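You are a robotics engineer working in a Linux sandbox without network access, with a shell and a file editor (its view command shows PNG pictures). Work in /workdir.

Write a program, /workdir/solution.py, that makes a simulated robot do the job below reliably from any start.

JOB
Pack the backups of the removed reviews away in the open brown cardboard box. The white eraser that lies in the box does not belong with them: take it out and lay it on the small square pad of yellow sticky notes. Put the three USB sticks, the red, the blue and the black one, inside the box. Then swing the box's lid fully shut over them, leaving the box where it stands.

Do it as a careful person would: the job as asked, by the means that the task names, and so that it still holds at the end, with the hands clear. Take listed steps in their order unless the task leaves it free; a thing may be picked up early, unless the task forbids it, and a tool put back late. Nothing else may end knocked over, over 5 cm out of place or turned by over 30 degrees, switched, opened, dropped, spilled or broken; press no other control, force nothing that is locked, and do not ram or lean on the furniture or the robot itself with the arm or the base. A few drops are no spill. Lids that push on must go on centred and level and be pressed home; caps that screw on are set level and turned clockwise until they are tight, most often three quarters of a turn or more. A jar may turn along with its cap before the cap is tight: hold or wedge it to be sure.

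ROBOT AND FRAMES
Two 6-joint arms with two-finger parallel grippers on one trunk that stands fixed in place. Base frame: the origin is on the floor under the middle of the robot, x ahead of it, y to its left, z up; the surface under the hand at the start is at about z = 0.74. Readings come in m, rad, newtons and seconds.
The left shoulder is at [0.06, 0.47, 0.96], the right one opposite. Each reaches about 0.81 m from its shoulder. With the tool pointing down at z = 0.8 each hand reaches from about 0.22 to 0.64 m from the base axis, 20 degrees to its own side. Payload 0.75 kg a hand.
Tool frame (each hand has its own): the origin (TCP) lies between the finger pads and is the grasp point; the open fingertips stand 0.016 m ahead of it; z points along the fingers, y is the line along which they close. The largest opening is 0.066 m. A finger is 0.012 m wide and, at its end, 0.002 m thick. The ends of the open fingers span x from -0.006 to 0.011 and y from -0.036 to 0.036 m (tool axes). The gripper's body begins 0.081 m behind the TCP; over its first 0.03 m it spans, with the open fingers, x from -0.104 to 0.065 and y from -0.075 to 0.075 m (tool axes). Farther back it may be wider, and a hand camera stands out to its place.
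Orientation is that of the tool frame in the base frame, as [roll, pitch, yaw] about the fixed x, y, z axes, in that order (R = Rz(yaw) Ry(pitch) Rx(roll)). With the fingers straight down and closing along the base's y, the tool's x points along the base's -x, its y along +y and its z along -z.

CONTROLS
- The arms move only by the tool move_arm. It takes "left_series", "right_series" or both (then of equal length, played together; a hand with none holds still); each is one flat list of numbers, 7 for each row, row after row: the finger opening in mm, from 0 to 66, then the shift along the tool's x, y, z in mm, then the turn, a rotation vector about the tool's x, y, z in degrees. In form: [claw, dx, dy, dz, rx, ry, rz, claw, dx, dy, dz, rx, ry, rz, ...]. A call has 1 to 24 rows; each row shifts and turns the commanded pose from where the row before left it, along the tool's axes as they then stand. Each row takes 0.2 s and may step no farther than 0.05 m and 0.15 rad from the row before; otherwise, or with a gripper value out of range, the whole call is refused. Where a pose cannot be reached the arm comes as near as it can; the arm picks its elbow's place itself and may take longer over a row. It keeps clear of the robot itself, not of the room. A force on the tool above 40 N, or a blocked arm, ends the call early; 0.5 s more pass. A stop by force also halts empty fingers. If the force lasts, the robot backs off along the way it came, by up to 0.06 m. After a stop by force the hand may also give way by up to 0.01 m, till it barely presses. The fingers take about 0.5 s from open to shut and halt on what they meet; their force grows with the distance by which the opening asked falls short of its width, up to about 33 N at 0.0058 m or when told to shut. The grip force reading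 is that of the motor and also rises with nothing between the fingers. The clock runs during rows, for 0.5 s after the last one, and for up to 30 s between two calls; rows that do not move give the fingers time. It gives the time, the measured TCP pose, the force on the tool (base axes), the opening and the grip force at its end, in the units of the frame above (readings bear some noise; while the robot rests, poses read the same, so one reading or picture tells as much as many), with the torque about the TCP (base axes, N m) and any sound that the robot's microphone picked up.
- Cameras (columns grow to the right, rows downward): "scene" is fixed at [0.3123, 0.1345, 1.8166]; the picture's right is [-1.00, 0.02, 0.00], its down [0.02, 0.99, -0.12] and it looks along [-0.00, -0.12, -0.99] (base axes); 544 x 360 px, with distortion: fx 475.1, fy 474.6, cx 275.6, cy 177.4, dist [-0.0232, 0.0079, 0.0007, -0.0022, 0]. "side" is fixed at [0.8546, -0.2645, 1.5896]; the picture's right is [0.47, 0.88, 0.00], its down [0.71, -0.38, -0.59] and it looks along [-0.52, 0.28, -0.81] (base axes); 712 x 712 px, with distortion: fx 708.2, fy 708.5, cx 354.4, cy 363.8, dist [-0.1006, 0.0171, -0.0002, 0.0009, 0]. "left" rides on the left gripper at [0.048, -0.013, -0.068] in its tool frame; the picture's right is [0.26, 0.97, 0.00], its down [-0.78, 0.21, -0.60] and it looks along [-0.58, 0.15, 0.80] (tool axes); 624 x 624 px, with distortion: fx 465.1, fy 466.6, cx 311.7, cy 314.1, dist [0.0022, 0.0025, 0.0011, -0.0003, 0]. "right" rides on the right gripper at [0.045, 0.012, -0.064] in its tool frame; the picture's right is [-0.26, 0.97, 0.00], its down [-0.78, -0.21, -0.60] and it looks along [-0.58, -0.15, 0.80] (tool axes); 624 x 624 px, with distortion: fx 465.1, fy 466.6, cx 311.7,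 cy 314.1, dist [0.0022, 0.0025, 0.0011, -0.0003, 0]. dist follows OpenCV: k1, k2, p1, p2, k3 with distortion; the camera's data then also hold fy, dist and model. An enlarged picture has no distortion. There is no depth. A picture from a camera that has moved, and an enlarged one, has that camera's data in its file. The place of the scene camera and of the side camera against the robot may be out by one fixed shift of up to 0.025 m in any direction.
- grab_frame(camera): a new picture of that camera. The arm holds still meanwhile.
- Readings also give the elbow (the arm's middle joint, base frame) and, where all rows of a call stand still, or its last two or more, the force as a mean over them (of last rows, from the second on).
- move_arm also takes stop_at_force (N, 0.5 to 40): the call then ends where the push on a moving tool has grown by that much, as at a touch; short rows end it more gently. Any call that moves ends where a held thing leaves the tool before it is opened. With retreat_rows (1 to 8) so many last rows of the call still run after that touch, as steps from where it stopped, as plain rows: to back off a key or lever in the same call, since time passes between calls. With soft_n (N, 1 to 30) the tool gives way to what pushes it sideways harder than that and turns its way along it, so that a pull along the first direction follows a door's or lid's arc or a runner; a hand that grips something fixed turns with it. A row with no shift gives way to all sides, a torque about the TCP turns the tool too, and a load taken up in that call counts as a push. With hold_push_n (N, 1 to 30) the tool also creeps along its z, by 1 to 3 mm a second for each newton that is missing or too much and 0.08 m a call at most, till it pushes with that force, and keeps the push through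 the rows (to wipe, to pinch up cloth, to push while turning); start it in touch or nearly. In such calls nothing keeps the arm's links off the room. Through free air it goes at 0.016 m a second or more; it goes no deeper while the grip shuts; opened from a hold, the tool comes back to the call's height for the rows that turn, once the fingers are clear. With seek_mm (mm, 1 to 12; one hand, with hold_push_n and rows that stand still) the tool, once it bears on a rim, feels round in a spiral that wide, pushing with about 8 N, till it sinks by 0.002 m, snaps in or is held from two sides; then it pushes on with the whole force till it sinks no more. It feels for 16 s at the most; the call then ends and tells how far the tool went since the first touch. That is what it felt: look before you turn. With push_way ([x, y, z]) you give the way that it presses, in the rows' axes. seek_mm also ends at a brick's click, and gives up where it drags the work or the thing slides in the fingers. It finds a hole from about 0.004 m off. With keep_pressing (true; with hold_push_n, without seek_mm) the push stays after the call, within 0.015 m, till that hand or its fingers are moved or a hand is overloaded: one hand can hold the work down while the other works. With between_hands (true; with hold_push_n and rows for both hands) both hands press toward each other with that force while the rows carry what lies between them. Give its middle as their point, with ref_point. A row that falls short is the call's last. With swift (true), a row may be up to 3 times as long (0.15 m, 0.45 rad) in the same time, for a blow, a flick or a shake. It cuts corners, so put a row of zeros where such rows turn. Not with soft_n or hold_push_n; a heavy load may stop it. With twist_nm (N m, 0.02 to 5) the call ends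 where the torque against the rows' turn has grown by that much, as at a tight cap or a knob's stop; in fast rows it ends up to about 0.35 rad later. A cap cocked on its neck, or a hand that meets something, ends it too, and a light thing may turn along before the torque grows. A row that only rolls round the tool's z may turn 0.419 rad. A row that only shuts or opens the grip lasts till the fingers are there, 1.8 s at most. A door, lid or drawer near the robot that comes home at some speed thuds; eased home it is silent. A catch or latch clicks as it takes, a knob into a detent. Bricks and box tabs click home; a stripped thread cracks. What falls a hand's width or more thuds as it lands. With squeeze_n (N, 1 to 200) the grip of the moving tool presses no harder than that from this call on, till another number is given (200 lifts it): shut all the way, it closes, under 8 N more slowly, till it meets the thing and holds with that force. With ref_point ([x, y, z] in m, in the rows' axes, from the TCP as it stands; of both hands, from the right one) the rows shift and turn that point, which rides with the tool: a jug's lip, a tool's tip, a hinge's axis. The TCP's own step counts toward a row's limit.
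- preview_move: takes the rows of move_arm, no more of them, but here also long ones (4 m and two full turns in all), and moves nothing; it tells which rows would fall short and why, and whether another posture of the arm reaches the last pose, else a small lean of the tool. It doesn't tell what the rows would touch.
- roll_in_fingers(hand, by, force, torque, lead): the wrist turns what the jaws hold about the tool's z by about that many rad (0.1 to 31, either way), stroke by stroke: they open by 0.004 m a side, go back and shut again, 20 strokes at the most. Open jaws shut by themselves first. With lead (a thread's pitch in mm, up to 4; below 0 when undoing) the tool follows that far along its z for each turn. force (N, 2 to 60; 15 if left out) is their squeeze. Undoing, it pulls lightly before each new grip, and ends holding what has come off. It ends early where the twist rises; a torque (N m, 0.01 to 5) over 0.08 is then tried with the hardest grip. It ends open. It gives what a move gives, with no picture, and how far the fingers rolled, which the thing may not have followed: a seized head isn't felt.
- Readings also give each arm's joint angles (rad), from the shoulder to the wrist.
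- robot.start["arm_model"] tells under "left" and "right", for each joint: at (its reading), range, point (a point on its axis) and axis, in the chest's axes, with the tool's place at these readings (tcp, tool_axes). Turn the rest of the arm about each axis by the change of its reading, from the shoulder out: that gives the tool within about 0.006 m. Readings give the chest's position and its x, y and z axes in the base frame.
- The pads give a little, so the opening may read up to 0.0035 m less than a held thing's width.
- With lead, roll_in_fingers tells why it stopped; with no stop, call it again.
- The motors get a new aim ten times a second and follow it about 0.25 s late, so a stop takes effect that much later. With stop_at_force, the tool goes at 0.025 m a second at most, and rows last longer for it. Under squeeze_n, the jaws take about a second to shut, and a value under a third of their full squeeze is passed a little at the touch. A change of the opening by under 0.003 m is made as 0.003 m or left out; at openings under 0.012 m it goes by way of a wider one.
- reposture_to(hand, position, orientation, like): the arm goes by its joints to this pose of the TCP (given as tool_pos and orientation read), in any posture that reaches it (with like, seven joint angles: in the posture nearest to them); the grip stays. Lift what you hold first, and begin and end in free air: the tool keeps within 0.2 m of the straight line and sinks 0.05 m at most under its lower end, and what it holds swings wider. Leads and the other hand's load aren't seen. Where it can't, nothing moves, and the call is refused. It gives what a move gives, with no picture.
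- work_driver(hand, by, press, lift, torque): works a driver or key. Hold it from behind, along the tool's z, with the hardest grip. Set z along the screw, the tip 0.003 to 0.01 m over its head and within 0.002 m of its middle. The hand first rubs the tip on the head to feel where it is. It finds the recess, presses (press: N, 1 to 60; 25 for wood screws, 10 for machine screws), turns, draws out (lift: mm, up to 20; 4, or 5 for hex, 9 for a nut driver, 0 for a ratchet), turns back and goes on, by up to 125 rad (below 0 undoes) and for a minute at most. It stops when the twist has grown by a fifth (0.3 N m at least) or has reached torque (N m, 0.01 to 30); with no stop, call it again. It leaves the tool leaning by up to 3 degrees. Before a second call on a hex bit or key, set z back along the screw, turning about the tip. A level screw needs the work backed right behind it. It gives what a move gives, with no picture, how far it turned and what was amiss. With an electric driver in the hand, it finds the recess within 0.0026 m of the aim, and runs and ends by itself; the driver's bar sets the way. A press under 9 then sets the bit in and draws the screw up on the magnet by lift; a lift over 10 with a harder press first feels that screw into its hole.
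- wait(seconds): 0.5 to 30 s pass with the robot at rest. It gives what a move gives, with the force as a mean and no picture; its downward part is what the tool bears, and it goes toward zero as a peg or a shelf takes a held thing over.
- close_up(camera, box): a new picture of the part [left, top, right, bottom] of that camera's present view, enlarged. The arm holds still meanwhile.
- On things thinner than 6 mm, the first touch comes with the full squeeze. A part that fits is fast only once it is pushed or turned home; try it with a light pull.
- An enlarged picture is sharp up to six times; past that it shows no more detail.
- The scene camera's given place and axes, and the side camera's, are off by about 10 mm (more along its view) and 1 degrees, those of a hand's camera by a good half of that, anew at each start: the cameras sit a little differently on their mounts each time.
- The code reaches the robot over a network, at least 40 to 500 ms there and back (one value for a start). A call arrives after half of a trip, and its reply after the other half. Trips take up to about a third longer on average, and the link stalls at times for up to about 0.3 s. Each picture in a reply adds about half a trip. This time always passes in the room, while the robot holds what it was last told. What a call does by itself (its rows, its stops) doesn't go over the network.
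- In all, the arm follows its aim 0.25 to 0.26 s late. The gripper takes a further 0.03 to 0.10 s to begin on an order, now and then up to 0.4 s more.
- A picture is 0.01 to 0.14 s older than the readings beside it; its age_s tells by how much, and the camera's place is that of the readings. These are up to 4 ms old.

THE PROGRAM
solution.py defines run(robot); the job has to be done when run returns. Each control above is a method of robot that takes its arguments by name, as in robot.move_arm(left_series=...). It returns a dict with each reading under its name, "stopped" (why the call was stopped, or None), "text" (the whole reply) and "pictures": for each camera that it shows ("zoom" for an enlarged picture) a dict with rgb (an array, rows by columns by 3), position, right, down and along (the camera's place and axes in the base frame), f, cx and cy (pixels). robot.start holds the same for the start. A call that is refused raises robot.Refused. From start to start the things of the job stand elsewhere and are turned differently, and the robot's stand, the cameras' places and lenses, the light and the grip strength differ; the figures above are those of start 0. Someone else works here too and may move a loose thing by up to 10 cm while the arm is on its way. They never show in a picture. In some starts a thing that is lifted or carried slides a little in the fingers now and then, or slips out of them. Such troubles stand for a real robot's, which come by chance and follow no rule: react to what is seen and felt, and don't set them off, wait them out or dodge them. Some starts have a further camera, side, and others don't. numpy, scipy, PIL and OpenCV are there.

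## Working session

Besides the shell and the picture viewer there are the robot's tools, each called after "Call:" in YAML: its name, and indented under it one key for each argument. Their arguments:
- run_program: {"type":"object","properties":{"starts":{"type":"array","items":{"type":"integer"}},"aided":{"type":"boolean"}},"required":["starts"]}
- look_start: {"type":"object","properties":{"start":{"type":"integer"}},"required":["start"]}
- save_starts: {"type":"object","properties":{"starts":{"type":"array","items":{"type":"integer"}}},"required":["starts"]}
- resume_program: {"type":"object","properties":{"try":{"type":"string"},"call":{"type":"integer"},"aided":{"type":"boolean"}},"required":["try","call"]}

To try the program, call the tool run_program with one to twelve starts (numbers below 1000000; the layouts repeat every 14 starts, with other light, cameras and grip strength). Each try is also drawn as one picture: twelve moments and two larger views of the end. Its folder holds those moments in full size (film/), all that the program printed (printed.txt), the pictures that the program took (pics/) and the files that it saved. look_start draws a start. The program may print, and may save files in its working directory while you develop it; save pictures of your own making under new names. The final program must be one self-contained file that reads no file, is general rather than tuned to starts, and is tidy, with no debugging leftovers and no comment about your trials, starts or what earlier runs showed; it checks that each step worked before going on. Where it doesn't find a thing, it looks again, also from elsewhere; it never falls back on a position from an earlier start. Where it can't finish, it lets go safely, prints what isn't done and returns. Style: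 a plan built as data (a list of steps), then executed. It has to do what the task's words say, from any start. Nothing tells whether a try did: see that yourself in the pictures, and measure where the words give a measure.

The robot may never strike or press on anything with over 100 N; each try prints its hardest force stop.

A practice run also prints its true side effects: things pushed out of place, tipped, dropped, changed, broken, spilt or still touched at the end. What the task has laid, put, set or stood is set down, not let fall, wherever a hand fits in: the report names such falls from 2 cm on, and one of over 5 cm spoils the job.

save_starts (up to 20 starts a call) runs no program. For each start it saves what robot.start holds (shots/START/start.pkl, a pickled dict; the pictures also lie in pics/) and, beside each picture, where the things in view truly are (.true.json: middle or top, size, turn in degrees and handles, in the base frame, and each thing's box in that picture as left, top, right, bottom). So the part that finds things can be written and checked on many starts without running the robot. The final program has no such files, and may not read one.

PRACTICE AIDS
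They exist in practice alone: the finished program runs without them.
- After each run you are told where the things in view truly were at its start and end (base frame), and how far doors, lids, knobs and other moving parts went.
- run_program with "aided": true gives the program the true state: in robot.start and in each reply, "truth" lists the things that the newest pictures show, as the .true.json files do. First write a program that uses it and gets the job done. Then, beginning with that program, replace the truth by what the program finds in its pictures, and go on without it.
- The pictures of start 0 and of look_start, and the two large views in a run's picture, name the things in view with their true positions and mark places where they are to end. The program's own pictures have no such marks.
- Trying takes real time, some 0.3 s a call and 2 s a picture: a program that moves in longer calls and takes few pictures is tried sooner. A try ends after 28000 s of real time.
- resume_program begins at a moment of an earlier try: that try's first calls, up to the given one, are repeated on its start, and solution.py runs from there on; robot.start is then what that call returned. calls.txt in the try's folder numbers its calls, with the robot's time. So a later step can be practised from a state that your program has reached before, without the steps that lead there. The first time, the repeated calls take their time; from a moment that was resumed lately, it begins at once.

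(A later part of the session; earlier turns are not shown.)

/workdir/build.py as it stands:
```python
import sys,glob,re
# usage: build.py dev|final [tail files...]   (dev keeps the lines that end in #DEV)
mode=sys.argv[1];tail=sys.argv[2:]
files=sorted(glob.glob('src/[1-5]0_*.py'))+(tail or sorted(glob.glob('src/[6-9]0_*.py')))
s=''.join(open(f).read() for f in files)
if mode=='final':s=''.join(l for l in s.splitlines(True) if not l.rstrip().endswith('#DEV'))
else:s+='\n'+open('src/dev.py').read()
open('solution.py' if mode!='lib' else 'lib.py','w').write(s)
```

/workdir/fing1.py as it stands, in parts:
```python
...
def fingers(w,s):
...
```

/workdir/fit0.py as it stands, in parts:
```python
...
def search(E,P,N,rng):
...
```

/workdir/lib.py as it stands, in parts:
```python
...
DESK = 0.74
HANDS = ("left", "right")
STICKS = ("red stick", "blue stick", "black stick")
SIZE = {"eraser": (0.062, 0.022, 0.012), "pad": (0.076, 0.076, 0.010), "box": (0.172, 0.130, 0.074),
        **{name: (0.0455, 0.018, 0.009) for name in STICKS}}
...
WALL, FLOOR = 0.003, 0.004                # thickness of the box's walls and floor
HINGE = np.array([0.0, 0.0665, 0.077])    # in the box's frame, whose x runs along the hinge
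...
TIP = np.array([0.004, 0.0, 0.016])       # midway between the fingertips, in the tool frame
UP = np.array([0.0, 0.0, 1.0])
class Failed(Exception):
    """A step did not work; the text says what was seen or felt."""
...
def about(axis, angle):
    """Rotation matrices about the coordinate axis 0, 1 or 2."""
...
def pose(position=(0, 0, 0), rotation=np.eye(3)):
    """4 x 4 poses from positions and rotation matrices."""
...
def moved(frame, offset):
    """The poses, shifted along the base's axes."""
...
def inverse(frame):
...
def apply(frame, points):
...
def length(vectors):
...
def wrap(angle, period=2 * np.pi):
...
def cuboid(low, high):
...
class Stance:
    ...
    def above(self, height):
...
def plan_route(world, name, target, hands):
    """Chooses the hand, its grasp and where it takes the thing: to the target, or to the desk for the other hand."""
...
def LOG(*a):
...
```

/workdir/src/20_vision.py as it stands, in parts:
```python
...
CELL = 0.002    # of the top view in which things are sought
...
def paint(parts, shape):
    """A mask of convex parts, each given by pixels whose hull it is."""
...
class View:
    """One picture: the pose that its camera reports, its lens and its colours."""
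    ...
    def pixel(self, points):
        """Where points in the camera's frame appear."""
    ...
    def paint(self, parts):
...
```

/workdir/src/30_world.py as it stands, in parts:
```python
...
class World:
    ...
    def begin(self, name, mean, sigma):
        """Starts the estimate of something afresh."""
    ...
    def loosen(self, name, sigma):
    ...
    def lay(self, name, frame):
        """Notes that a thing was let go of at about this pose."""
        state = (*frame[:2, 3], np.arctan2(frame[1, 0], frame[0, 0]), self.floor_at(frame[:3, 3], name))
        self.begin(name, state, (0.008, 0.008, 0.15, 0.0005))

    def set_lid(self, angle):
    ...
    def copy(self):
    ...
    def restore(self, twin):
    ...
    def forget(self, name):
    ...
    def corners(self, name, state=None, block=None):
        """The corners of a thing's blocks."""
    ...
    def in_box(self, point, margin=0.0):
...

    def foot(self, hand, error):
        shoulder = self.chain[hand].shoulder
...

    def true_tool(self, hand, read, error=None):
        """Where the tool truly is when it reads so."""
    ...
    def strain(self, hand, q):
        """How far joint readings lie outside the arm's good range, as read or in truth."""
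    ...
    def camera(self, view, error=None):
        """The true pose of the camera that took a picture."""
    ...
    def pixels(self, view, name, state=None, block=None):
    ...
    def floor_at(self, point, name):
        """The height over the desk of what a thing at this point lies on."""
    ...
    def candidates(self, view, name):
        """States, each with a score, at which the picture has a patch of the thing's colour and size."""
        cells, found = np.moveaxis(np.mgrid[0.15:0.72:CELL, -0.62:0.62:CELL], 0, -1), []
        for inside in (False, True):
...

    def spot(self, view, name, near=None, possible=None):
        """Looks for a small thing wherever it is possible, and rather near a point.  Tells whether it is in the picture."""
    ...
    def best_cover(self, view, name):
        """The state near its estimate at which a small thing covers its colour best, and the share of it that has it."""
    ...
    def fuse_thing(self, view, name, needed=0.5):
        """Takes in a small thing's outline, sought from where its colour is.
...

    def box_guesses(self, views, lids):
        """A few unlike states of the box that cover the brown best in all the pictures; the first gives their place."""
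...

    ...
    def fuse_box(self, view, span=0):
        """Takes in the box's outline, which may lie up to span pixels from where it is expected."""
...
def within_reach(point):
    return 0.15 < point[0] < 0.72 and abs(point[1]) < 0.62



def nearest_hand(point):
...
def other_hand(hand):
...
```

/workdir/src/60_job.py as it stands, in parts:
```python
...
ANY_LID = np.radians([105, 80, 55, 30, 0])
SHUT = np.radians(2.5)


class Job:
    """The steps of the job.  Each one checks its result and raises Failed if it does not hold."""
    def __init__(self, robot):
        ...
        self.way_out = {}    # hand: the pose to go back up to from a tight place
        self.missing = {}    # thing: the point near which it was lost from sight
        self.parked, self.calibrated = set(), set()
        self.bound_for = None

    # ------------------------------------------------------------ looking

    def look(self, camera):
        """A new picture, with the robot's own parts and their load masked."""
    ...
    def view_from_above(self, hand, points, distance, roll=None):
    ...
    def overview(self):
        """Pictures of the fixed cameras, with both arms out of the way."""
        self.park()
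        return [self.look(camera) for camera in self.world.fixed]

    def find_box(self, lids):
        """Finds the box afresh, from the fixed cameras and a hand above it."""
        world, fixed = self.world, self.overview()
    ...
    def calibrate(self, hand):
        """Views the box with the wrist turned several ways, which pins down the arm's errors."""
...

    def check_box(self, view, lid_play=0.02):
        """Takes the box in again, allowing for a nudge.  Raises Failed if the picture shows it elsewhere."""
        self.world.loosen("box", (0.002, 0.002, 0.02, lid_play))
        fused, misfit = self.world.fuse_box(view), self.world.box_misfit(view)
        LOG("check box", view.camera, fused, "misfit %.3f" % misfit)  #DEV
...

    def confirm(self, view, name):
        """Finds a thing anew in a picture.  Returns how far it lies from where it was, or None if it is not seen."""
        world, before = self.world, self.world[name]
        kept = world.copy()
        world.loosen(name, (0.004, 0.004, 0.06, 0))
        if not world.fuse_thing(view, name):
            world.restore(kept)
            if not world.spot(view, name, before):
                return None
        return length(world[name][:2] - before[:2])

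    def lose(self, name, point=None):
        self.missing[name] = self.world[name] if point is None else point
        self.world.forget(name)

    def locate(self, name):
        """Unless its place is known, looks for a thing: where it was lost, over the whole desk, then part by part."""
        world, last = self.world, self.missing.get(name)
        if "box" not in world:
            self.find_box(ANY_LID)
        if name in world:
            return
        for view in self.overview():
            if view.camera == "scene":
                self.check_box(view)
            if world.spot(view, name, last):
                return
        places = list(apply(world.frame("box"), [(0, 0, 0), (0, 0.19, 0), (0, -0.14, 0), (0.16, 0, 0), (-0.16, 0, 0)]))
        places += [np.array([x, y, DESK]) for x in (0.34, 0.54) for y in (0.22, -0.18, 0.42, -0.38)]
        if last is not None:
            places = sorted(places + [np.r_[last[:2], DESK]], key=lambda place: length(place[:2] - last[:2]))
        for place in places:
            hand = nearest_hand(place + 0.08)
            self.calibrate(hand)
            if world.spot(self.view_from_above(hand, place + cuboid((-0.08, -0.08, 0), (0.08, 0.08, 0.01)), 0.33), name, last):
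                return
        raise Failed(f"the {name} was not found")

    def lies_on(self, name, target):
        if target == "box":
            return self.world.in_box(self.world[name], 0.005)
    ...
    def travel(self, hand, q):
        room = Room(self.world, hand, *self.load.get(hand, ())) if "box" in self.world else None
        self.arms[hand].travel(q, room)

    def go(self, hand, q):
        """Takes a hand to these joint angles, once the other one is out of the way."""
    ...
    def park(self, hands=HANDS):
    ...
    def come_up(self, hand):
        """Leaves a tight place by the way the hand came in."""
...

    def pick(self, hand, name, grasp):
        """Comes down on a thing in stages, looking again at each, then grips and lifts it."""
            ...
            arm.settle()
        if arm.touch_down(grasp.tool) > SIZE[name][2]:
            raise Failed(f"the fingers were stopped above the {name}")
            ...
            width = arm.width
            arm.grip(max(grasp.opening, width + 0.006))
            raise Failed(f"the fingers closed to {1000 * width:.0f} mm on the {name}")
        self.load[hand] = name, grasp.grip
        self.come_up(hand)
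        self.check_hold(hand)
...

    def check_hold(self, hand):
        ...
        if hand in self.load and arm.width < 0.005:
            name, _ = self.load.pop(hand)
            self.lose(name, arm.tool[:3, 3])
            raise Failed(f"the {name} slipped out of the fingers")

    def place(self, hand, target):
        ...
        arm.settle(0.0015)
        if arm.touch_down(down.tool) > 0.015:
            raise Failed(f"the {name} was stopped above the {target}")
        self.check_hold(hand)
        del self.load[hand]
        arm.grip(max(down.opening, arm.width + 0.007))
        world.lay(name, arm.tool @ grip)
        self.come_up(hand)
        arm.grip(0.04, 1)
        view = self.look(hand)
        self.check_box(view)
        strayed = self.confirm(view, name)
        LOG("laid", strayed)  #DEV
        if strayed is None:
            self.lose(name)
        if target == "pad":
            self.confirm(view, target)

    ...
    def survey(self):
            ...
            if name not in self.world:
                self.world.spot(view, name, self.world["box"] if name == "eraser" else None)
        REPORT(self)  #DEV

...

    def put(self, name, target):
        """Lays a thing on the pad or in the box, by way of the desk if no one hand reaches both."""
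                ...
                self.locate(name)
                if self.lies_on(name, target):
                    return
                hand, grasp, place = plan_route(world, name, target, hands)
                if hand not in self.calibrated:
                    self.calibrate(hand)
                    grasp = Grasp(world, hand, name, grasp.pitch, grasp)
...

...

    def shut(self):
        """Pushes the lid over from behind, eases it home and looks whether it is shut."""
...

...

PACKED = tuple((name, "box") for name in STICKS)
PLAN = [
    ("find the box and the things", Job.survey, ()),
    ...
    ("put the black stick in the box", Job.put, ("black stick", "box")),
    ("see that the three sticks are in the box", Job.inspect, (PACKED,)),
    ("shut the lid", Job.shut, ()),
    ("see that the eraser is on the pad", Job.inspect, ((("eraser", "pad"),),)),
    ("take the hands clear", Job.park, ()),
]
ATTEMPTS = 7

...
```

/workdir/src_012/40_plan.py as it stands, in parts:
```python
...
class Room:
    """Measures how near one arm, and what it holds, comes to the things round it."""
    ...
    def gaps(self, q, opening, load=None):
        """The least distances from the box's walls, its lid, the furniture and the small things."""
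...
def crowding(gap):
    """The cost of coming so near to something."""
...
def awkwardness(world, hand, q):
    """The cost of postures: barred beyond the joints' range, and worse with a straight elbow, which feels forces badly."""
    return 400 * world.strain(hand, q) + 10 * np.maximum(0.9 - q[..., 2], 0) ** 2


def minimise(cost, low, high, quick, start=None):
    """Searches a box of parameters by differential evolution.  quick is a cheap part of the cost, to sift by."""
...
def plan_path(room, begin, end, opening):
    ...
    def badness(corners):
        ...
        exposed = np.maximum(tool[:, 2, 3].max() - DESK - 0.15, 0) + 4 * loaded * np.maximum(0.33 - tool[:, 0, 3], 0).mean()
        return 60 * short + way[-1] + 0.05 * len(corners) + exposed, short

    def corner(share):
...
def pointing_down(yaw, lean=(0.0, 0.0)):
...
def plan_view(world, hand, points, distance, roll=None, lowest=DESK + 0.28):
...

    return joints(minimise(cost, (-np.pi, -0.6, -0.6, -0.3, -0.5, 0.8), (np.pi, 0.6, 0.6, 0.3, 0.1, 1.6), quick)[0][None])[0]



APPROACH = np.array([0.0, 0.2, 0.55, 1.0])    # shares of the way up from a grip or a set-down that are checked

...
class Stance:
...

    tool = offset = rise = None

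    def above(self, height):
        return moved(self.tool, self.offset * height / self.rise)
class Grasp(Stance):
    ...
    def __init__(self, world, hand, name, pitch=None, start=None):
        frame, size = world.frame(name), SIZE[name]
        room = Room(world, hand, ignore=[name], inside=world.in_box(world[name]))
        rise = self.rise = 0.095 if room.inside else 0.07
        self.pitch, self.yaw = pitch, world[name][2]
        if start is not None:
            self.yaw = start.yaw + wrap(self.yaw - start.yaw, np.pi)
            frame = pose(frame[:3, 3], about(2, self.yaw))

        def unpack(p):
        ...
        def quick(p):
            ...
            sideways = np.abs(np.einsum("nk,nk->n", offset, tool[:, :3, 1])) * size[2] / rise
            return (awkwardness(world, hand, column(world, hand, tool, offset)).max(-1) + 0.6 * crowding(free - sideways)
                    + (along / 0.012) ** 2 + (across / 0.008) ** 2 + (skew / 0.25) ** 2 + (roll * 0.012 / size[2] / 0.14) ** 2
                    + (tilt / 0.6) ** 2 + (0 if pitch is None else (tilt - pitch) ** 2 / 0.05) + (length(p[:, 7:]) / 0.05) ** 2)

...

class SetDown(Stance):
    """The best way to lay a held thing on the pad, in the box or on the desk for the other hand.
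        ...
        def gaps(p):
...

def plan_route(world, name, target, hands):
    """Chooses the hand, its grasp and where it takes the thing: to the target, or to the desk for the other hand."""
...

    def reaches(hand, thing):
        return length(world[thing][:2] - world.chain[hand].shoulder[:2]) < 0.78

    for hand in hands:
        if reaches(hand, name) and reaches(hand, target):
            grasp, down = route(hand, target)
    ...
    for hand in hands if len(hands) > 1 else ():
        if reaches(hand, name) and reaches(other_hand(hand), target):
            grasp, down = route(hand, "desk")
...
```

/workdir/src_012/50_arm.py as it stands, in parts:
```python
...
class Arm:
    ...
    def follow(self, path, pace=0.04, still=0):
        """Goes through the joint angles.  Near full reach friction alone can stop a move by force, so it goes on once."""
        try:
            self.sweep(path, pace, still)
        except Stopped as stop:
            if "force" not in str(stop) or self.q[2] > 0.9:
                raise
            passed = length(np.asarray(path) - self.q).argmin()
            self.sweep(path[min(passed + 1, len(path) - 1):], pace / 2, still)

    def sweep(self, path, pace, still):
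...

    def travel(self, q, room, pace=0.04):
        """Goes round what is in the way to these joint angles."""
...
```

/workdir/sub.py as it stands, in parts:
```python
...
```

```bash
cd /workdir && cat > a.py <<'P'
from t4 import *
ims=[]
for s,cam,p in ((12,'scene',(0.3434,-0.3088)),(12,'scene',(0.4764,-0.2728)),(25,'side',(.282,.2577)),(4,'side',(.2064,.6172))):
    st=pickle.load(open(f'shots/{s}/start.pkl','rb'));W=true_world(s);v=View(cam,st['pictures'][cam]);W.fuse_box(v,60)
    c=v.pixel(apply(inverse(W.camera(v)),[(*p,DESK)]))[0];S=300;k=3;A=np.float32([[k,0,S/2-k*c[0]],[0,k,S/2-k*c[1]]])
    ims.append(cv2.warpAffine(st['pictures'][cam]['rgb'][:,:,::-1],A,(S,S),flags=cv2.INTER_CUBIC))
cv2.imwrite('v/a.png',np.hstack(ims))
for s in range(14):
    T=truth(s)+truth(s+14)+truth(s+28);seen=[]
    print(s,sorted({(t['name'][:3],round(t['centre'][0],2),round(t['centre'][1],2)) for t in truth(s) if t['name'] in('usb stick','sticky notes')}))
print(sorted({t['name'] for s in range(60) for t in truth(s) if 'key' not in t['name']}))
P
python3 a.py
```

```text
0 [('sti', 0.51, 0.24), ('usb', 0.32, -0.14), ('usb', 0.4, 0.24), ('usb', 0.54, -0.28)]
1 [('sti', 0.4, 0.32), ('usb', 0.32, -0.1), ('usb', 0.41, 0.18), ('usb', 0.47, -0.14)]
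2 [('sti', 0.46, 0.2), ('usb', 0.34, -0.21), ('usb', 0.38, 0.29), ('usb', 0.44, -0.17)]
3 [('sti', 0.48, 0.32), ('usb', 0.34, -0.14), ('usb', 0.34, 0.27), ('usb', 0.52, -0.2)]
4 [('sti', 0.45, 0.24), ('usb', 0.28, -0.12), ('usb', 0.28, 0.2), ('usb', 0.44, -0.17)]
5 [('sti', 0.46, 0.35), ('usb', 0.26, 0.26), ('usb', 0.41, -0.24), ('usb', 0.43, -0.1)]
6 [('sti', 0.47, 0.21), ('usb', 0.33, 0.23), ('usb', 0.5, -0.26), ('usb', 0.52, -0.2)]
7 [('sti', 0.44, 0.15), ('usb', 0.32, -0.26), ('usb', 0.34, 0.23), ('usb', 0.41, -0.18)]
8 [('sti', 0.55, 0.26), ('usb', 0.39, -0.17), ('usb', 0.47, -0.05), ('usb', 0.48, 0.36)]
9 [('sti', 0.43, 0.43), ('usb', 0.4, -0.1), ('usb', 0.44, 0.23), ('usb', 0.47, -0.18)]
10 [('sti', 0.5, 0.29), ('usb', 0.31, -0.25), ('usb', 0.31, 0.26), ('usb', 0.46, -0.26)]
11 [('sti', 0.55, 0.17), ('usb', 0.31, 0.29), ('usb', 0.47, -0.13), ('usb', 0.5, -0.29)]
12 [('sti', 0.47, 0.32), ('usb', 0.28, 0.25), ('usb', 0.34, -0.27), ('usb', 0.47, -0.24)]
13 [('sti', 0.4, 0.37), ('usb', 0.25, -0.24), ('usb', 0.29, 0.2), ('usb', 0.42, -0.08)]
['booklet', 'box lid', 'cardboard box', 'eraser', 'mouse back button', 'note sheet', 'rubber stamp', 'sticky notes', 'usb stick']
```

View /workdir/v/a.png

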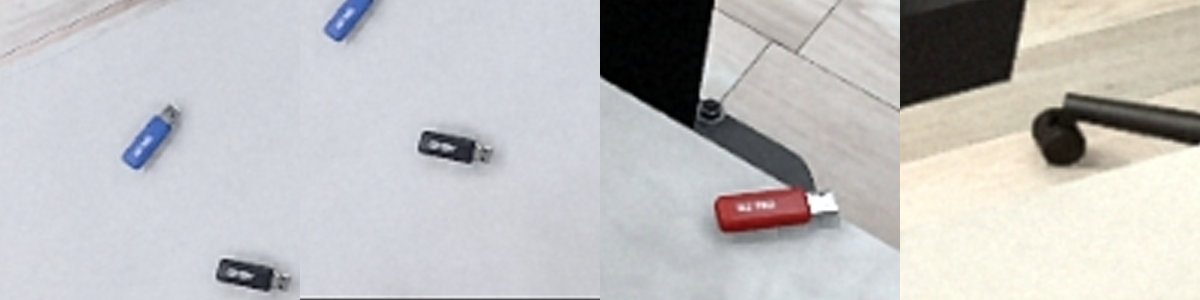

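```bash
cd /workdir && cat > e.py <<'P'
from sub import *
sub('src/30_world.py',[
('np.mgrid[0.15:0.72:CELL, -0.62:0.62:CELL]','np.mgrid[0.19:0.7:CELL, -0.56:0.6:CELL]'),
('''        """Notes that a thing was let go of at about this pose."""
        state = (*frame[:2, 3], np.arctan2(frame[1, 0], frame[0, 0]), self.floor_at(frame[:3, 3], name))
        self.begin(name, state, (0.008, 0.008, 0.15, 0.0005))
''','''        """Notes that a thing was let go of at about this pose, where it may rest on another."""
        floor = self.floor_at(frame[:3, 3], name)
        raised = max(frame[2, 3] - DESK - floor - 0.002, 0)
        state = (*frame[:2, 3], np.arctan2(frame[1, 0], frame[0, 0]), floor + raised)
        self.begin(name, state, (0.008, 0.008, 0.15, 0.0005 + raised))
'''),
('''    def box_guesses(''','''    def changed_at(self, first, latest, name, state):
        """False if two pictures of a fixed camera both show a thing's place, and show it alike."""
        place = cv2.dilate(latest.paint(self.pixels(latest, name, state)), np.ones((7, 7), np.uint8)) > 0
        shown = place & (latest.paint(self.pixels(latest, "box")) == 0) & (latest.hidden == 0)
        change = cv2.GaussianBlur(np.log(latest.image.mean(2) / first.image.mean(2)), (0, 0), 1.2)
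        return shown.sum() < 0.5 * place.sum() + 50 or np.ptp(change[shown]) > 0.09

    def box_guesses('''),
('''    return 0.15 < point[0] < 0.72 and abs(point[1]) < 0.62


''','''    return 0.15 < point[0] < 0.72 and abs(point[1]) < 0.62

'''),
])
sub('src/40_plan.py',[
('''    return 400 * world.strain(hand, q) + 10 * np.maximum(0.9 - q[..., 2], 0) ** 2
''','''    return 400 * world.strain(hand, q) + 10 * np.maximum(0.9 - q[..., 2], 0) ** 2 + 200 * np.maximum(0.6 - q[..., 2], 0) ** 2
'''),
('''        return 60 * short + way[-1] + 0.05 * len(corners) + exposed, short
''','''        return 60 * short + way[-1] + 0.05 * (len(corners) + awkwardness(world, hand, np.array(corners)).sum()) + exposed, short
'''),
('''quick)[0][None])[0]



APPROACH''','''quick)[0][None])[0]


APPROACH'''),
('''        self.pitch, self.yaw = pitch, world[name][2]
        if start is not None:
            self.yaw = start.yaw + wrap(self.yaw - start.yaw, np.pi)
            frame = pose(frame[:3, 3], about(2, self.yaw))
''','''        pitch = self.pitch = pitch if start is None else start.pitch
        frame = self.orient(world, name, start)
'''),
('''        frame, size = world.frame(name), SIZE[name]
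        room = Room(world, hand, ignore=[name], inside=world.in_box(world[name]))
''','''        size, room = SIZE[name], Room(world, hand, ignore=[name], inside=world.in_box(world[name]))
'''),
('''    tool = offset = rise = None

''','''    tool = offset = rise = yaw = None

    def orient(self, world, name, start):
        """The thing's pose, taken the same way round as in the stance that this one starts from."""
        self.yaw = world[name][2] if start is None else start.yaw + wrap(world[name][2] - start.yaw, np.pi)
        return pose(world.frame(name)[:3, 3], about(2, self.yaw))

'''),
('''            return (awkwardness(world, hand, column(world, hand, tool, offset)).max(-1) + 0.6 * crowding(free - sideways)
                    + (along / 0.012) ** 2 + (across / 0.008) ** 2 + (skew / 0.25) ** 2 + (roll * 0.012 / size[2] / 0.14) ** 2
''','''            upper_tip = (size[1] + spare / 2 + 0.002) * np.abs(np.sin(roll)) / size[2]    # how high on the thing it grips
            return (awkwardness(world, hand, column(world, hand, tool, offset)).max(-1) + 0.6 * crowding(free - sideways)
                    + (along / 0.012) ** 2 + (across / 0.008) ** 2 + (skew / 0.25) ** 2 + 6 * upper_tip ** 2 + 60 * upper_tip ** 4
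'''),
('''class SetDown(Stance):''','''class Drag(Stance):
    """The best way to slide a thing out of a tight place, with the shut fingertips pressed on its top."""

    opening = 0.0

    def __init__(self, world, hand, name, start=None):
        size, room = SIZE[name], Room(world, hand, ignore=[name], inside=world.in_box(world[name]))
        rise = self.rise = 0.085 if room.inside else 0.06
        frame = self.orient(world, name, start)

        def grasp_after(stroke):
            after = world.copy()
            after.lay(name, moved(frame, stroke))
            return Grasp(after, hand, name).cost if after.in_box(after[name]) == room.inside else np.inf

        def unpack(p):
            tip = apply(frame, np.c_[p[:, 0], 0 * p[:, 0], 0 * p[:, 0] + size[2]])
            return pose(tip, pointing_down(p[:, 1], p[:, 2:4])) @ pose(-TIP), np.c_[p[:, 4:], 0 * p[:, 0] + rise]

        def joints(p):
            tool, offset = unpack(p)
            return np.concatenate([column(world, hand, end, offset) for end in (tool, moved(tool, self.stroke))], 1)

        def quick(p):
            return (awkwardness(world, hand, joints(p)).max(-1) + (p[:, 0] / 0.012) ** 2
                    + (length(p[:, 2:4]) / 0.5) ** 2 + (length(p[:, 4:]) / 0.05) ** 2)

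        if start is None:
            strokes = 0.032 * about(2, np.arange(8) * np.pi / 4)[:, :, 0]
            costs = [grasp_after(stroke) for stroke in strokes]
            self.stroke, self.grasp_cost = strokes[np.argmin(costs)], min(costs)
        else:
            self.stroke = start.stroke
        limit = np.array([0.35 * size[0], np.pi, 0.7, 0.7, 0.06, 0.06])
        self.p, self.cost = minimise(lambda p: quick(p) + crowding(room.gaps(joints(p), 0.0).min(1)) @ (1, 1, 1, 0.3),
                                     -limit, limit, quick, start and start.p)
        self.tool, self.offset = (part[0] for part in unpack(self.p[None]))
        self.gaps = room.gaps(joints(self.p[None]), 0.0).min(1)[0]  #DEV


class SetDown(Stance):'''),
])
P
python3 e.py && python3 build.py lib /dev/null; cat > t10.py <<'P'
# cost map of eraser grasps in the box
from t4 import *
for s in map(int,sys.argv[1:]):
    W=true_world(s);B=W.frame('box');print('== start',s,W['box'][:2],round(np.degrees(W['box'][2])))
    for y in (0.038,0.026,0.012,-0.005,-0.022,-0.038):
        row=[]
        for x in (-0.046,-0.02,0.02,0.046):
            W.begin('eraser',np.r_[apply(B,[(x,y,0)])[0,:2],W['box'][2]+.28,FLOOR],[1e-3]*4)
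            g=min((Grasp(W,h,'eraser') for h in HANDS),key=lambda g:g.cost)
            row.append('%5.1f (%2.0f %2.0f r%.2f s%2.0f)'%(g.cost,*np.minimum(g.gaps[:2]*1000,99),abs(g.p[5]),g.p[6]*1000))
        print('%5.0f'%(y*1000),*row)
P
(python3 t10.py 1 6 > /tmp/o1 &  python3 t10.py 9 3 > /tmp/o2; wait); cat /tmp/o1 /tmp/o2
```

```text
== start 1 [0.46  0.007] 169
   38  88.4 (-3 -3 r0.26 s22)  62.9 ( 0 -0 r0.26 s22)  36.8 ( 3  3 r0.22 s23)  27.8 ( 3  4 r0.18 s25)
   26  40.8 ( 2  1 r0.19 s29)  31.6 ( 5  2 r0.18 s29)  20.7 ( 7  6 r0.17 s24)  16.5 ( 6  7 r0.14 s23)
   12  19.9 ( 5  4 r0.14 s25)  16.9 ( 7  5 r0.15 s22)  14.0 ( 7  7 r0.15 s13)  12.7 ( 7  6 r0.16 s11)
   -5  13.2 ( 6  7 r0.11 s11)  12.2 ( 6  7 r0.10 s11)  11.2 ( 6  8 r0.09 s12)  10.9 ( 7  8 r0.09 s12)
  -22  17.6 ( 3  5 r0.03 s 8)  16.6 ( 4  6 r0.04 s 8)  15.4 ( 4  6 r0.05 s 8)  15.2 ( 4  7 r0.06 s 8)
  -38  28.9 ( 0  4 r0.15 s 8)  28.3 ( 1  5 r0.16 s 8)  28.0 ( 1  4 r0.19 s 8)  29.6 ( 0  5 r0.20 s 8)
== start 6 [0.444 0.008] 115
   38  95.7 (-14 -0 r0.15 s22)  72.5 ( 1 -5 r0.22 s26)  44.8 ( 3  1 r0.25 s19)  34.2 ( 4  3 r0.21 s21)
   26  49.3 ( 0 -0 r0.20 s30)  34.7 ( 4  0 r0.18 s30)  24.9 ( 7  4 r0.20 s21)  21.3 ( 7  5 r0.18 s17)
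   12  21.8 ( 4  3 r0.13 s28)  18.0 ( 7  4 r0.14 s23)  15.4 ( 9  5 r0.16 s19)  14.5 (10  5 r0.16 s18)
   -5  13.9 ( 6  6 r0.10 s13)  12.5 ( 6  7 r0.10 s11)  11.4 ( 6  7 r0.09 s12)  10.9 ( 7  7 r0.09 s12)
  -22  17.1 ( 4  5 r0.04 s 8)  16.1 ( 4  5 r0.05 s 8)  15.1 ( 4  6 r0.06 s 8)  14.9 ( 4  6 r0.06 s 8)
  -38  27.7 ( 1  4 r0.16 s 8)  27.4 ( 1  4 r0.17 s 8)  27.1 ( 1  5 r0.19 s 8)  28.2 ( 1  5 r0.19 s 8)
== start 9 [0.392 0.036] -4
   38  44.0 ( 0  2 r0.24 s20)  28.3 ( 2  3 r0.18 s24)  22.9 ( 2  5 r0.10 s29)  22.7 ( 2  5 r0.11 s28)
   26  28.2 ( 8  3 r0.21 s24)  16.6 ( 6  6 r0.15 s26)  13.4 ( 5  6 r0.09 s28)  13.6 ( 5  6 r0.09 s28)
   12  14.3 ( 9  5 r0.17 s18)  11.8 ( 6  7 r0.13 s11)  10.8 ( 6  7 r0.10 s14)  11.1 ( 6  8 r0.09 s14)
   -5  10.6 ( 6  8 r0.09 s11)  10.8 ( 6  8 r0.09 s11)  11.0 ( 6  7 r0.08 s10)  11.3 ( 6  7 r0.07 s10)
  -22  14.9 ( 4  6 r0.06 s 8)  14.8 ( 4  6 r0.06 s 8)  15.1 ( 4  6 r0.06 s 8)  15.7 ( 4  6 r0.07 s 8)
  -38  27.2 ( 1  5 r0.19 s 8)  27.1 ( 1  5 r0.19 s 8)  27.7 ( 1  5 r0.19 s 8)  28.7 ( 1  4 r0.19 s 8)
== start 3 [0.413 0.051] 94
   38  59.9 ( 2 -1 r0.24 s23)  50.9 ( 3  0 r0.25 s21)  28.1 ( 3  4 r0.18 s26)  24.9 ( 4  5 r0.16 s27)
   26  29.4 ( 7  1 r0.17 s29)  22.3 ( 8  4 r0.18 s22)  15.8 ( 6  5 r0.13 s25)  14.8 ( 7  5 r0.13 s24)
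   12  16.4 ( 9  4 r0.15 s21)  15.3 (10  5 r0.16 s19)  12.6 ( 7  6 r0.13 s11)  11.9 ( 6  6 r0.15 s11)
   -5  11.9 ( 7  7 r0.09 s12)  11.3 ( 6  7 r0.09 s12)  10.8 ( 6  8 r0.09 s12)  10.7 ( 6  8 r0.09 s12)
  -22  15.3 ( 4  6 r0.06 s 8)  14.9 ( 4  6 r0.06 s 8)  14.8 ( 4  6 r0.06 s 8)  14.8 ( 4  6 r0.06 s 8)
  -38  27.4 ( 1  4 r0.17 s 8)  27.1 ( 1  5 r0.19 s 8)  27.1 ( 1  5 r0.19 s 8)  28.1 ( 1  5 r0.19 s 8)
```

```bash
cd /workdir && cat > e.py <<'P'
from sub import *
f='src/60_job.py'
sub(f,[
('''        self.missing = {}    # thing: the point near which it was lost from sight
''','''        self.missing = {}    # thing: the point near which it was lost from sight
        self.refuted = {}    # thing: the point at which a hand's camera looked for it in vain
        self.fallen = {}     # thing that slipped: the tries left to take it up again, wherever it landed
        self.scenes = []     # the scene camera's pictures with the arms parked
'''),
('''        self.park()
        return [self.look(camera) for camera in self.world.fixed]
''','''        self.park()
        views = [self.look(camera) for camera in self.world.fixed]
        self.scenes.append(views[0])
        return views
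'''),
('''    def check_box(self, view, lid_play=0.02):
        """Takes the box in again, allowing for a nudge.  Raises Failed if the picture shows it elsewhere."""
        self.world.loosen("box", (0.002, 0.002, 0.02, lid_play))
''','''    def check_box(self, view):
        """Takes the box in again, allowing for a nudge.  Raises BoxMoved if the picture shows it elsewhere."""
        shows_lid = view.read[2, 3] > DESK + 0.3
        self.world.loosen("box", (0.002, 0.002, 0.02, 0.04 * shows_lid))
'''),
])
block(f,'    def confirm(','        places = list(apply','''    def confirm(self, view, name):
        """Finds a thing anew in a picture, by its outline or else by its colour.

        Returns how far it lies from where it was, or None if it is not seen.
        """
        world, before = self.world, self.world[name]
        kept = world.copy()
        world.loosen(name, (0.004, 0.004, 0.06, 0))
        if not world.fuse_thing(view, name):
            world.restore(kept)
            state, share = world.best_cover(view, name)
            if not world.spot(view, name, before, lambda state: length(state[:2] - before[:2]) < 0.12):
                LOG("rough", name, "%.2f" % share)  #DEV
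                if share < 0.5:
                    return None
                world.begin(name, state, (0.004, 0.004, 0.1, 0.002))
        return length(world[name][:2] - before[:2])

    def lose(self, name):
        """Notes that a hand's camera does not show a thing where it was thought to be."""
        self.missing[name] = self.refuted[name] = self.world[name]
        self.world.forget(name)

    def may_lie(self, name, view, state):
        """Whether a find can be trusted.  Much on the desk is as white as the eraser, so there it has to be new."""
        world = self.world
        if view.camera not in HANDS and name in self.refuted and length(state[:2] - self.refuted[name][:2]) < 0.02:
            return False
        if world.in_box(state):
            return name == "eraser" or name in self.missing
        return name != "eraser" or name in self.missing and world.changed_at(self.scenes[0], self.scenes[-1], name, state)

    def seek(self, view, name):
        return self.world.spot(view, name, self.missing.get(name), functools.partial(self.may_lie, name, view))

    def locate(self, name):
        """Unless its place is known, looks for a thing: over the whole desk, then part by part from where it was lost."""
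        world, last = self.world, self.missing.get(name)
        if "box" not in world:
            self.find_box(ANY_LID)
        if name in world:
            return
        for view in self.overview():
            if view.camera == "scene":
                self.check_box(view)
            if self.seek(view, name):
                return
''')
sub(f,[
('''            if world.spot(self.view_from_above(hand, place + cuboid((-0.08, -0.08, 0), (0.08, 0.08, 0.01)), 0.33), name, last):
''','''            if self.seek(self.view_from_above(hand, place + cuboid((-0.08, -0.08, 0), (0.08, 0.08, 0.01)), 0.33), name):
'''),
('''            name, _ = self.load.pop(hand)
            self.lose(name, arm.tool[:3, 3])
''','''            name, _ = self.load.pop(hand)
            self.missing[name], self.fallen[name] = arm.tool[:3, 3], 3
            self.world.forget(name)
'''),
('''                self.world.spot(view, name, self.world["box"] if name == "eraser" else None)
''','''                self.seek(view, name)
'''),
('''        if arm.touch_down(down.tool) > 0.015:''','''        if arm.touch_down(down.tool) > 0.02:'''),
('''        del self.load[hand]
''','''        del self.load[hand]
        self.fallen.pop(name, None)
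'''),
('''        self.arms[hand].travel(q, room)
''','''        self.arms[hand].travel(q, room, 0.028 if hand in self.load else 0.04)
'''),
('ATTEMPTS = 7','ATTEMPTS = 10'),
])
block(f,'    def pick(','        if arm.touch_down(grasp.tool)','''    def come_down(self, hand, name, stance):
        """Comes down on a thing in stages, looking and planning again at each.  Returns the last plan."""
        world, arm = self.world, self.arms[hand]
        arm.opening = stance.opening
        self.go(hand, world.joints(hand, stance.above(stance.rise)))
        for height in (0.03, SIZE[name][2] + 0.003):
            view = self.look(hand)
            if hand not in self.way_out:
                self.check_box(view)
            strayed = self.confirm(view, name)
            LOG("strayed", strayed)  #DEV
            if strayed is None:
                self.lose(name)
                raise Failed(f"the {name} is not under the hand")
            if strayed > 0.015:
                raise Failed(f"the {name} lies {strayed:.2f} m from where it was")
            stance = type(stance)(world, hand, name, start=stance)
            arm.opening = stance.opening
            if hand not in self.way_out:
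                arm.line(stance.above(stance.rise))
                arm.settle(0.003)
            self.way_out[hand] = stance.above(stance.rise)
            arm.descend(stance.above(height))
            arm.settle()
        return stance

    def drag(self, hand, name, drag):
        """Slides a thing along with the fingertips and looks where it has got to."""
        arm, drag = self.arms[hand], self.come_down(hand, name, drag)
        arm.touch_down(drag.tool, DRAG_PRESS)
        self.way_out[hand] = moved(drag.above(drag.rise), drag.stroke)
        arm.line(moved(drag.tool, drag.stroke - DRAG_PRESS * UP), 0.004)
        self.come_up(hand)
        self.world.lay(name, moved(self.world.frame(name), 0.7 * drag.stroke))
        self.look_again(hand, name)

    def look_again(self, hand, name):
        """Looks at a thing that the hand has just left."""
        self.arms[hand].grip(0.04, 1)
        view = self.look(hand)
        self.check_box(view)
        strayed = self.confirm(view, name)
        LOG("laid", strayed)  #DEV
        if strayed is None:
            self.lose(name)
        return view

    def pick(self, hand, name, grasp):
        """Grips and lifts a thing, and looks how it sits in the fingers."""
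        arm, grasp = self.arms[hand], self.come_down(hand, name, grasp)
''')
sub(f,[
('''        arm.grip(0.04, 1)
        view = self.look(hand)
        self.check_box(view)
        strayed = self.confirm(view, name)
        LOG("laid", strayed)  #DEV
        if strayed is None:
            self.lose(name)
        if target == "pad":
''','''        view = self.look_again(hand, name)
        if target == "pad":
'''),
('''            arm.grip(max(grasp.opening, width + 0.006))
''','''            arm.grip(max(grasp.opening, width + 0.006))
            self.missing[name] = self.world[name]
            self.world.forget(name)
'''),
('''SHUT = np.radians(2.5)
''','''SHUT = np.radians(2.5)
DRAG_PRESS = 0.006    # how far below a thing's top the soft arm aims to drag it
CRAMPED = 16          # the cost from which a grasp is too tight to try
'''),
])
block(f,'    def put(','    def shut(','''    def take(self, name, target, hands):
        """Picks a thing up with the hand that suits, or slides it if it lies too tight for that."""
        world = self.world
        hand, grasp, self.bound_for = plan_route(world, name, target, hands)
        self.calibrate(hand)
        LOG("put", name, hand, self.bound_for, grasp.cost, grasp.p, grasp.gaps)  #DEV
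        if grasp.cost > CRAMPED:
            drag = Drag(world, hand, name)
            LOG("drag", drag.cost, drag.grasp_cost, drag.stroke, drag.p, drag.gaps)  #DEV
            if drag.grasp_cost + 3 < Grasp(world, hand, name).cost:
                return self.drag(hand, name, drag)
        self.pick(hand, name, Grasp(world, hand, name, start=grasp))

    def put(self, name, target):
        """Lays a thing on the pad or in the box, by way of the desk if no one hand reaches both."""
        hands = HANDS
        for _ in range(6):
            self.locate(target)
            if not self.load:
                self.locate(name)
                self.fallen[name] = self.fallen.get(name, 0) - 1
                if self.lies_on(name, target) and self.fallen[name] < 0:
                    return
                self.take(name, target, hands)
            for hand in list(self.load):
                self.place(hand, self.bound_for)
                hands = HANDS if self.bound_for == target else (other_hand(hand),)
        raise Failed(f"the {name} does not stay where it is laid")

    def inspect(self, names, target):
        """Looks again at things that were put away, and puts right any that is no longer in its place."""
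        world = self.world
        self.locate(target)
        hand = nearest_hand(world[target] + 0.08)
        self.calibrate(hand)
        view = self.view_from_above(hand, world.corners(target)[:8], 0.3)
        self.check_box(view)
        for name in (target,) * (target != "box") + names:
            if name in world and self.confirm(view, name) is None and not world.covered(name):
                self.lose(name)
        for name in names:
            self.put(name, target)

''')
sub(f,[
('''PACKED = tuple((name, "box") for name in STICKS)
''',''),
('Job.inspect, (PACKED,))','Job.inspect, (STICKS, "box"))'),
('Job.inspect, ((("eraser", "pad"),),))','Job.inspect, (("eraser",), "pad"))'),
])
sub('src/30_world.py',[('''    def foot(self, hand, error):''','''    def covered(self, name):
        """Whether a stick lies in the box with another one over it."""
        others = [self[other] for other in STICKS if other != name and other in self]
        return name in STICKS and self.in_box(self[name]) and any(length(other[:2] - self[name][:2]) < 0.03 for other in others)

    def foot(self, hand, error):''')])
sub('src/50_arm.py',[('''Near full reach friction alone can stop a move by force, so it goes on once."""
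        try:
            self.sweep(path, pace, still)
        except Stopped as stop:
            if "force" not in str(stop) or self.q[2] > 0.9:
                raise
            passed = length(np.asarray(path) - self.q).argmin()
            self.sweep(path[min(passed + 1, len(path) - 1):], pace / 2, still)
''','''Near full reach friction alone can stop it by force: it goes on while it gets on."""
        before, left = self.q, np.inf
        while True:
            try:
                return self.sweep(path, pace, still)
            except Stopped as stop:
                if "force" not in str(stop) or self.q[2] > 0.9 or length(path[-1] - self.q) > left - 0.01:
                    raise
            passed = length(np.vstack([before, path]) - self.q).argmin()
            path, pace, left = path[min(passed, len(path) - 1):], min(pace, 0.015), length(path[-1] - self.q)
'''),
('''    def travel(self, q, room, pace=0.04):''','''    def travel(self, q, room, pace):''')])
P
python3 e.py && python3 build.py lib /dev/null; cat > a.py <<'P'
from t4 import *
for s in map(int,sys.argv[1:]):
    W=true_world(s);B=W.frame('box');print('== start',s)
    for x,y,a in ((-0.046,0.038,.28),(0.046,0.038,.28),(-0.046,-0.038,.28),(0.05,0.05,0),(-0.07,0.02,1.57)):
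        W.begin('eraser',np.r_[apply(B,[(x,y,0)])[0,:2],W['box'][2]+a,FLOOR],[1e-3]*4);t0=time.time()
        g,h=min(((Grasp(W,h,'eraser'),h) for h in HANDS),key=lambda g:g[0].cost);d=Drag(W,h,'eraser')
        print(x,y,h,'%.1f -> %.1f'%(g.cost,d.grasp_cost),np.round(B[:3,:3].T@d.stroke*1000),fmt(d),'%.0fs'%(time.time()-t0))
P
(python3 a.py 1 6 > /tmp/o1 &  python3 a.py 9 3 > /tmp/o2; wait); cat /tmp/o1 /tmp/o2
```

```text
== start 1
-0.046 0.038 left 88.4 -> 15.9 [  6. -31.   0.] cost 12.4 gaps [ 3  5 41 81] p [-0.002 -0.855 -0.209  0.469 -0.001  0.006] 10s
0.046 0.038 left 27.8 -> 11.6 [  6. -31.   0.] cost 5.1 gaps [ 9 11 63 87] p [-0.008  1.627  0.107  0.293 -0.004  0.005] 11s
-0.046 -0.038 left 28.9 -> 13.5 [18. 27.  0.] cost 8.3 gaps [ 5  9 58 99] p [ 0.009  1.504 -0.323 -0.027 -0.004  0.005] 11s
0.05 0.05 left 103.0 -> 18.0 [  6. -31.   0.] cost 8.7 gaps [ 6  8 60 79] p [-0.015  1.927  0.095  0.336 -0.004  0.004] 10s
-0.07 0.02 left 41.2 -> 10.8 [ 27. -18.   0.] cost 5.5 gaps [10 14 43 99] p [-0.01   1.349 -0.391  0.238 -0.003  0.004] 9s
== start 6
-0.046 0.038 right 95.7 -> 39.3 [ 11. -30.   0.] cost 57.6 gaps [-2 -3 76 99] p [ 0.005 -0.222  0.126 -0.112 -0.004 -0.008] 11s
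0.046 0.038 left 34.2 -> 12.3 [ 11. -30.   0.] cost 6.1 gaps [ 9  9 63 99] p [-0.01   0.401  0.283  0.129 -0.004  0.005] 10s
-0.046 -0.038 left 27.7 -> 13.3 [14. 29.  0.] cost 8.4 gaps [ 5  8 52 99] p [ 0.007  0.848 -0.296  0.239 -0.004  0.005] 10s
0.05 0.05 left 103.6 -> 20.2 [ 11. -30.   0.] cost 10.8 gaps [ 6  8 60 99] p [-0.02   0.969  0.317  0.132 -0.004  0.005] 10s
-0.07 0.02 right 95.1 -> 22.3 [ 29. -14.   0.] cost 52.7 gaps [-6  1 57 99] p [-0.02  -0.197 -0.284  0.081  0.    -0.013] 10s
== start 9
-0.046 0.038 right 44.0 -> 11.2 [  2. -32.   0.] cost 4.6 gaps [ 9 11 63 99] p [ 0.003 -1.995  0.053 -0.317  0.004 -0.011] 11s
0.046 0.038 right 22.7 -> 10.7 [  2. -32.   0.] cost 6.8 gaps [ 7 13 61 83] p [-0.011 -1.956 -0.162 -0.276 -0.002 -0.006] 11s
-0.046 -0.038 left 27.2 -> 10.8 [-2. 32.  0.] cost 9.0 gaps [ 4  7 73 85] p [ 0.01  -1.64   0.029  0.041 -0.004  0.007] 11s
0.05 0.05 right 89.5 -> 18.0 [  2. -32.   0.] cost 14.6 gaps [ 3  3 35 99] p [-0.001  0.769 -0.334 -0.469 -0.006 -0.009] 10s
-0.07 0.02 right 50.4 -> 7.2 [32.  2.  0.] cost 7.1 gaps [ 7 12 61 99] p [-0.015  0.016  0.175 -0.245 -0.002 -0.006] 10s
== start 3
-0.046 0.038 left 59.9 -> 13.5 [ -2. -32.   0.] cost 6.1 gaps [10  7 64 99] p [ 0.001  0.503  0.215  0.202 -0.004  0.005] 12s
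0.046 0.038 left 24.9 -> 11.1 [ -2. -32.   0.] cost 4.6 gaps [ 9 11 63 99] p [-0.003  0.351  0.31  -0.021 -0.005  0.005] 12s
-0.046 -0.038 left 27.4 -> 11.8 [ 2. 32.  0.] cost 8.9 gaps [ 4  7 66 99] p [ 0.009  0.514 -0.162  0.173 -0.004  0.005] 11s
0.05 0.05 left 98.7 -> 17.2 [ -2. -32.   0.] cost 7.3 gaps [ 6  8 60 99] p [-0.009  0.615  0.349 -0.006 -0.003  0.006] 10s
-0.07 0.02 left 49.3 -> 7.3 [32. -2.  0.] cost 4.2 gaps [10 14 47 99] p [-0.008  0.107  0.128  0.403 -0.003  0.004] 9s
```

```bash
cd /workdir && cat > e.py <<'P'
from sub import *
f='src/60_job.py'
sub(f,[
('''            drag = Drag(world, hand, name)
            LOG("drag", drag.cost, drag.grasp_cost, drag.stroke, drag.p, drag.gaps)  #DEV
            if drag.grasp_cost + 3 < Grasp(world, hand, name).cost:
                return self.drag(hand, name, drag)
''','''            drags = {helper: Drag(world, helper, name) for helper in HANDS if reaches(world, helper, name)}
            helper, drag = min(drags.items(), key=lambda item: item[1].cost + 0.3 * item[1].grasp_cost)
            LOG("drag", helper, drag.cost, drag.grasp_cost, drag.stroke, drag.p, drag.gaps)  #DEV
            if drag.grasp_cost + 3 < Grasp(world, helper, name).cost:
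                self.calibrate(helper)
                return self.drag(helper, name, drag)
'''),
('''                self.fallen[name] = self.fallen.get(name, 0) - 1
                if self.lies_on(name, target) and self.fallen[name] < 0:
                    return
''','''                if self.lies_on(name, target):
                    if not self.fallen.get(name):
                        return
                    self.fallen[name] -= 1
'''),
])
sub('src/40_plan.py',[
('''    def reaches(hand, thing):
        return length(world[thing][:2] - world.chain[hand].shoulder[:2]) < 0.78

''',''),
('''def plan_route(''','''def reaches(world, hand, name):
    return length(world[name][:2] - world.chain[hand].shoulder[:2]) < 0.78


def plan_route('''),
('if reaches(hand, name) and reaches(hand, target):','if reaches(world, hand, name) and reaches(world, hand, target):'),
('if reaches(hand, name) and reaches(other_hand(hand), target):','if reaches(world, hand, name) and reaches(world, other_hand(hand), target):'),
])
P
python3 e.py && python3 build.py lib /dev/null; cat > lid.py <<'P'
from vw import *
import re
for run in sys.argv[1:]:
    M=pickle.load(open(run+'/moves.pkl','rb'));D=load(run);log=open(run+'/log.txt').read()
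    m=re.search(r'\[(\d+)\] ===== shut',log)
    if not m:continue
    t0=float(m.group(1));th=re.findall(r'\[(\d+)\] TEXT.*thud',log);W=[d[1] for d in D.values() if d[4]>t0][0]
    print(run,'thud at',th,re.search(r'\] lid (left|right).*',log).group(0)[:90]);n=0
    for m in M:
        if m[7]>t0 and m[8]<0.003:
            p=apply(inverse(W.frame('box')@pose(HINGE))@W.true_tool(m[0],W.chain[m[0]].tool(m[2])),[TIP])[0]
            a=np.degrees(np.arctan2(p[2],-p[1]))
            if a<60:print('   %.1f'%m[7],'angle %.1f r %.0f'%(a,1000*length(p[1:])),'Fz %.1f'%m[6][2],end=';')
    print()
P
python3 lid.py runs/012_start{6,2,4,22} runs/011_start{15,19}; grep -n "thud" runs/012_start6/calls.txt | head
```

```text
runs/012_start6 thud at ['307'] ] lid left 1.7397782920958358 [ 0.0165  0.1105 -2.7271 -0.4069 -0.0105 -0.1848  0.1621]
   290.4 angle 59.4 r 195 Fz 5.9;   303.8 angle 9.7 r 112 Fz 5.6;   306.6 angle 0.4 r 111 Fz 4.1;   307.8 angle 0.4 r 112 Fz 6.8;   310.1 angle 21.2 r 118 Fz -8.3;
runs/012_start2 thud at ['603'] ] lid left 1.4580795663836088 [ 0.005   0.1098 -3.1416 -0.3388 -0.0421 -0.1791  0.1363]
   600.5 angle 8.7 r 111 Fz 4.2;   603.3 angle 1.0 r 111 Fz 5.7;   604.6 angle 0.9 r 111 Fz 7.2;   606.8 angle 20.7 r 118 Fz -5.6;
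runs/012_start4 thud at ['345'] ] lid left 1.9702732254238506 [ 0.0178  0.1101 -2.7354 -0.4335 -0.03   -0.2202  0.2029]
   341.9 angle 9.0 r 111 Fz 6.2;   344.6 angle 0.8 r 111 Fz 4.4;   345.8 angle 0.6 r 112 Fz 4.4;   347.9 angle 19.6 r 117 Fz -7.4;
runs/012_start22 thud at [] ] lid left 5.167065665163724 [-0.0262  0.115  -0.1039 -0.0888  0.5784  0.0792 -0.0605]
   439.6 angle 12.4 r 111 Fz 0.7;   440.3 angle 8.9 r 112 Fz 0.2;   443.1 angle 0.5 r 110 Fz 0.4;   444.5 angle 0.1 r 110 Fz 11.3;   446.4 angle 20.2 r 118 Fz -8.7;Traceback (most recent call last):
  File "/workdir/lid.py", line 4, in <module>
    M=pickle.load(open(run+'/moves.pkl','rb'));D=load(run);log=open(run+'/log.txt').read()
                                                               ~~~~^^^^^^^^^^^^^^^^
FileNotFoundError: [Errno 2] No such file or directory: 'runs/011_start15/log.txt'
```

```bash
cd /workdir && python3 build.py dev
```

```text
(no output)
```

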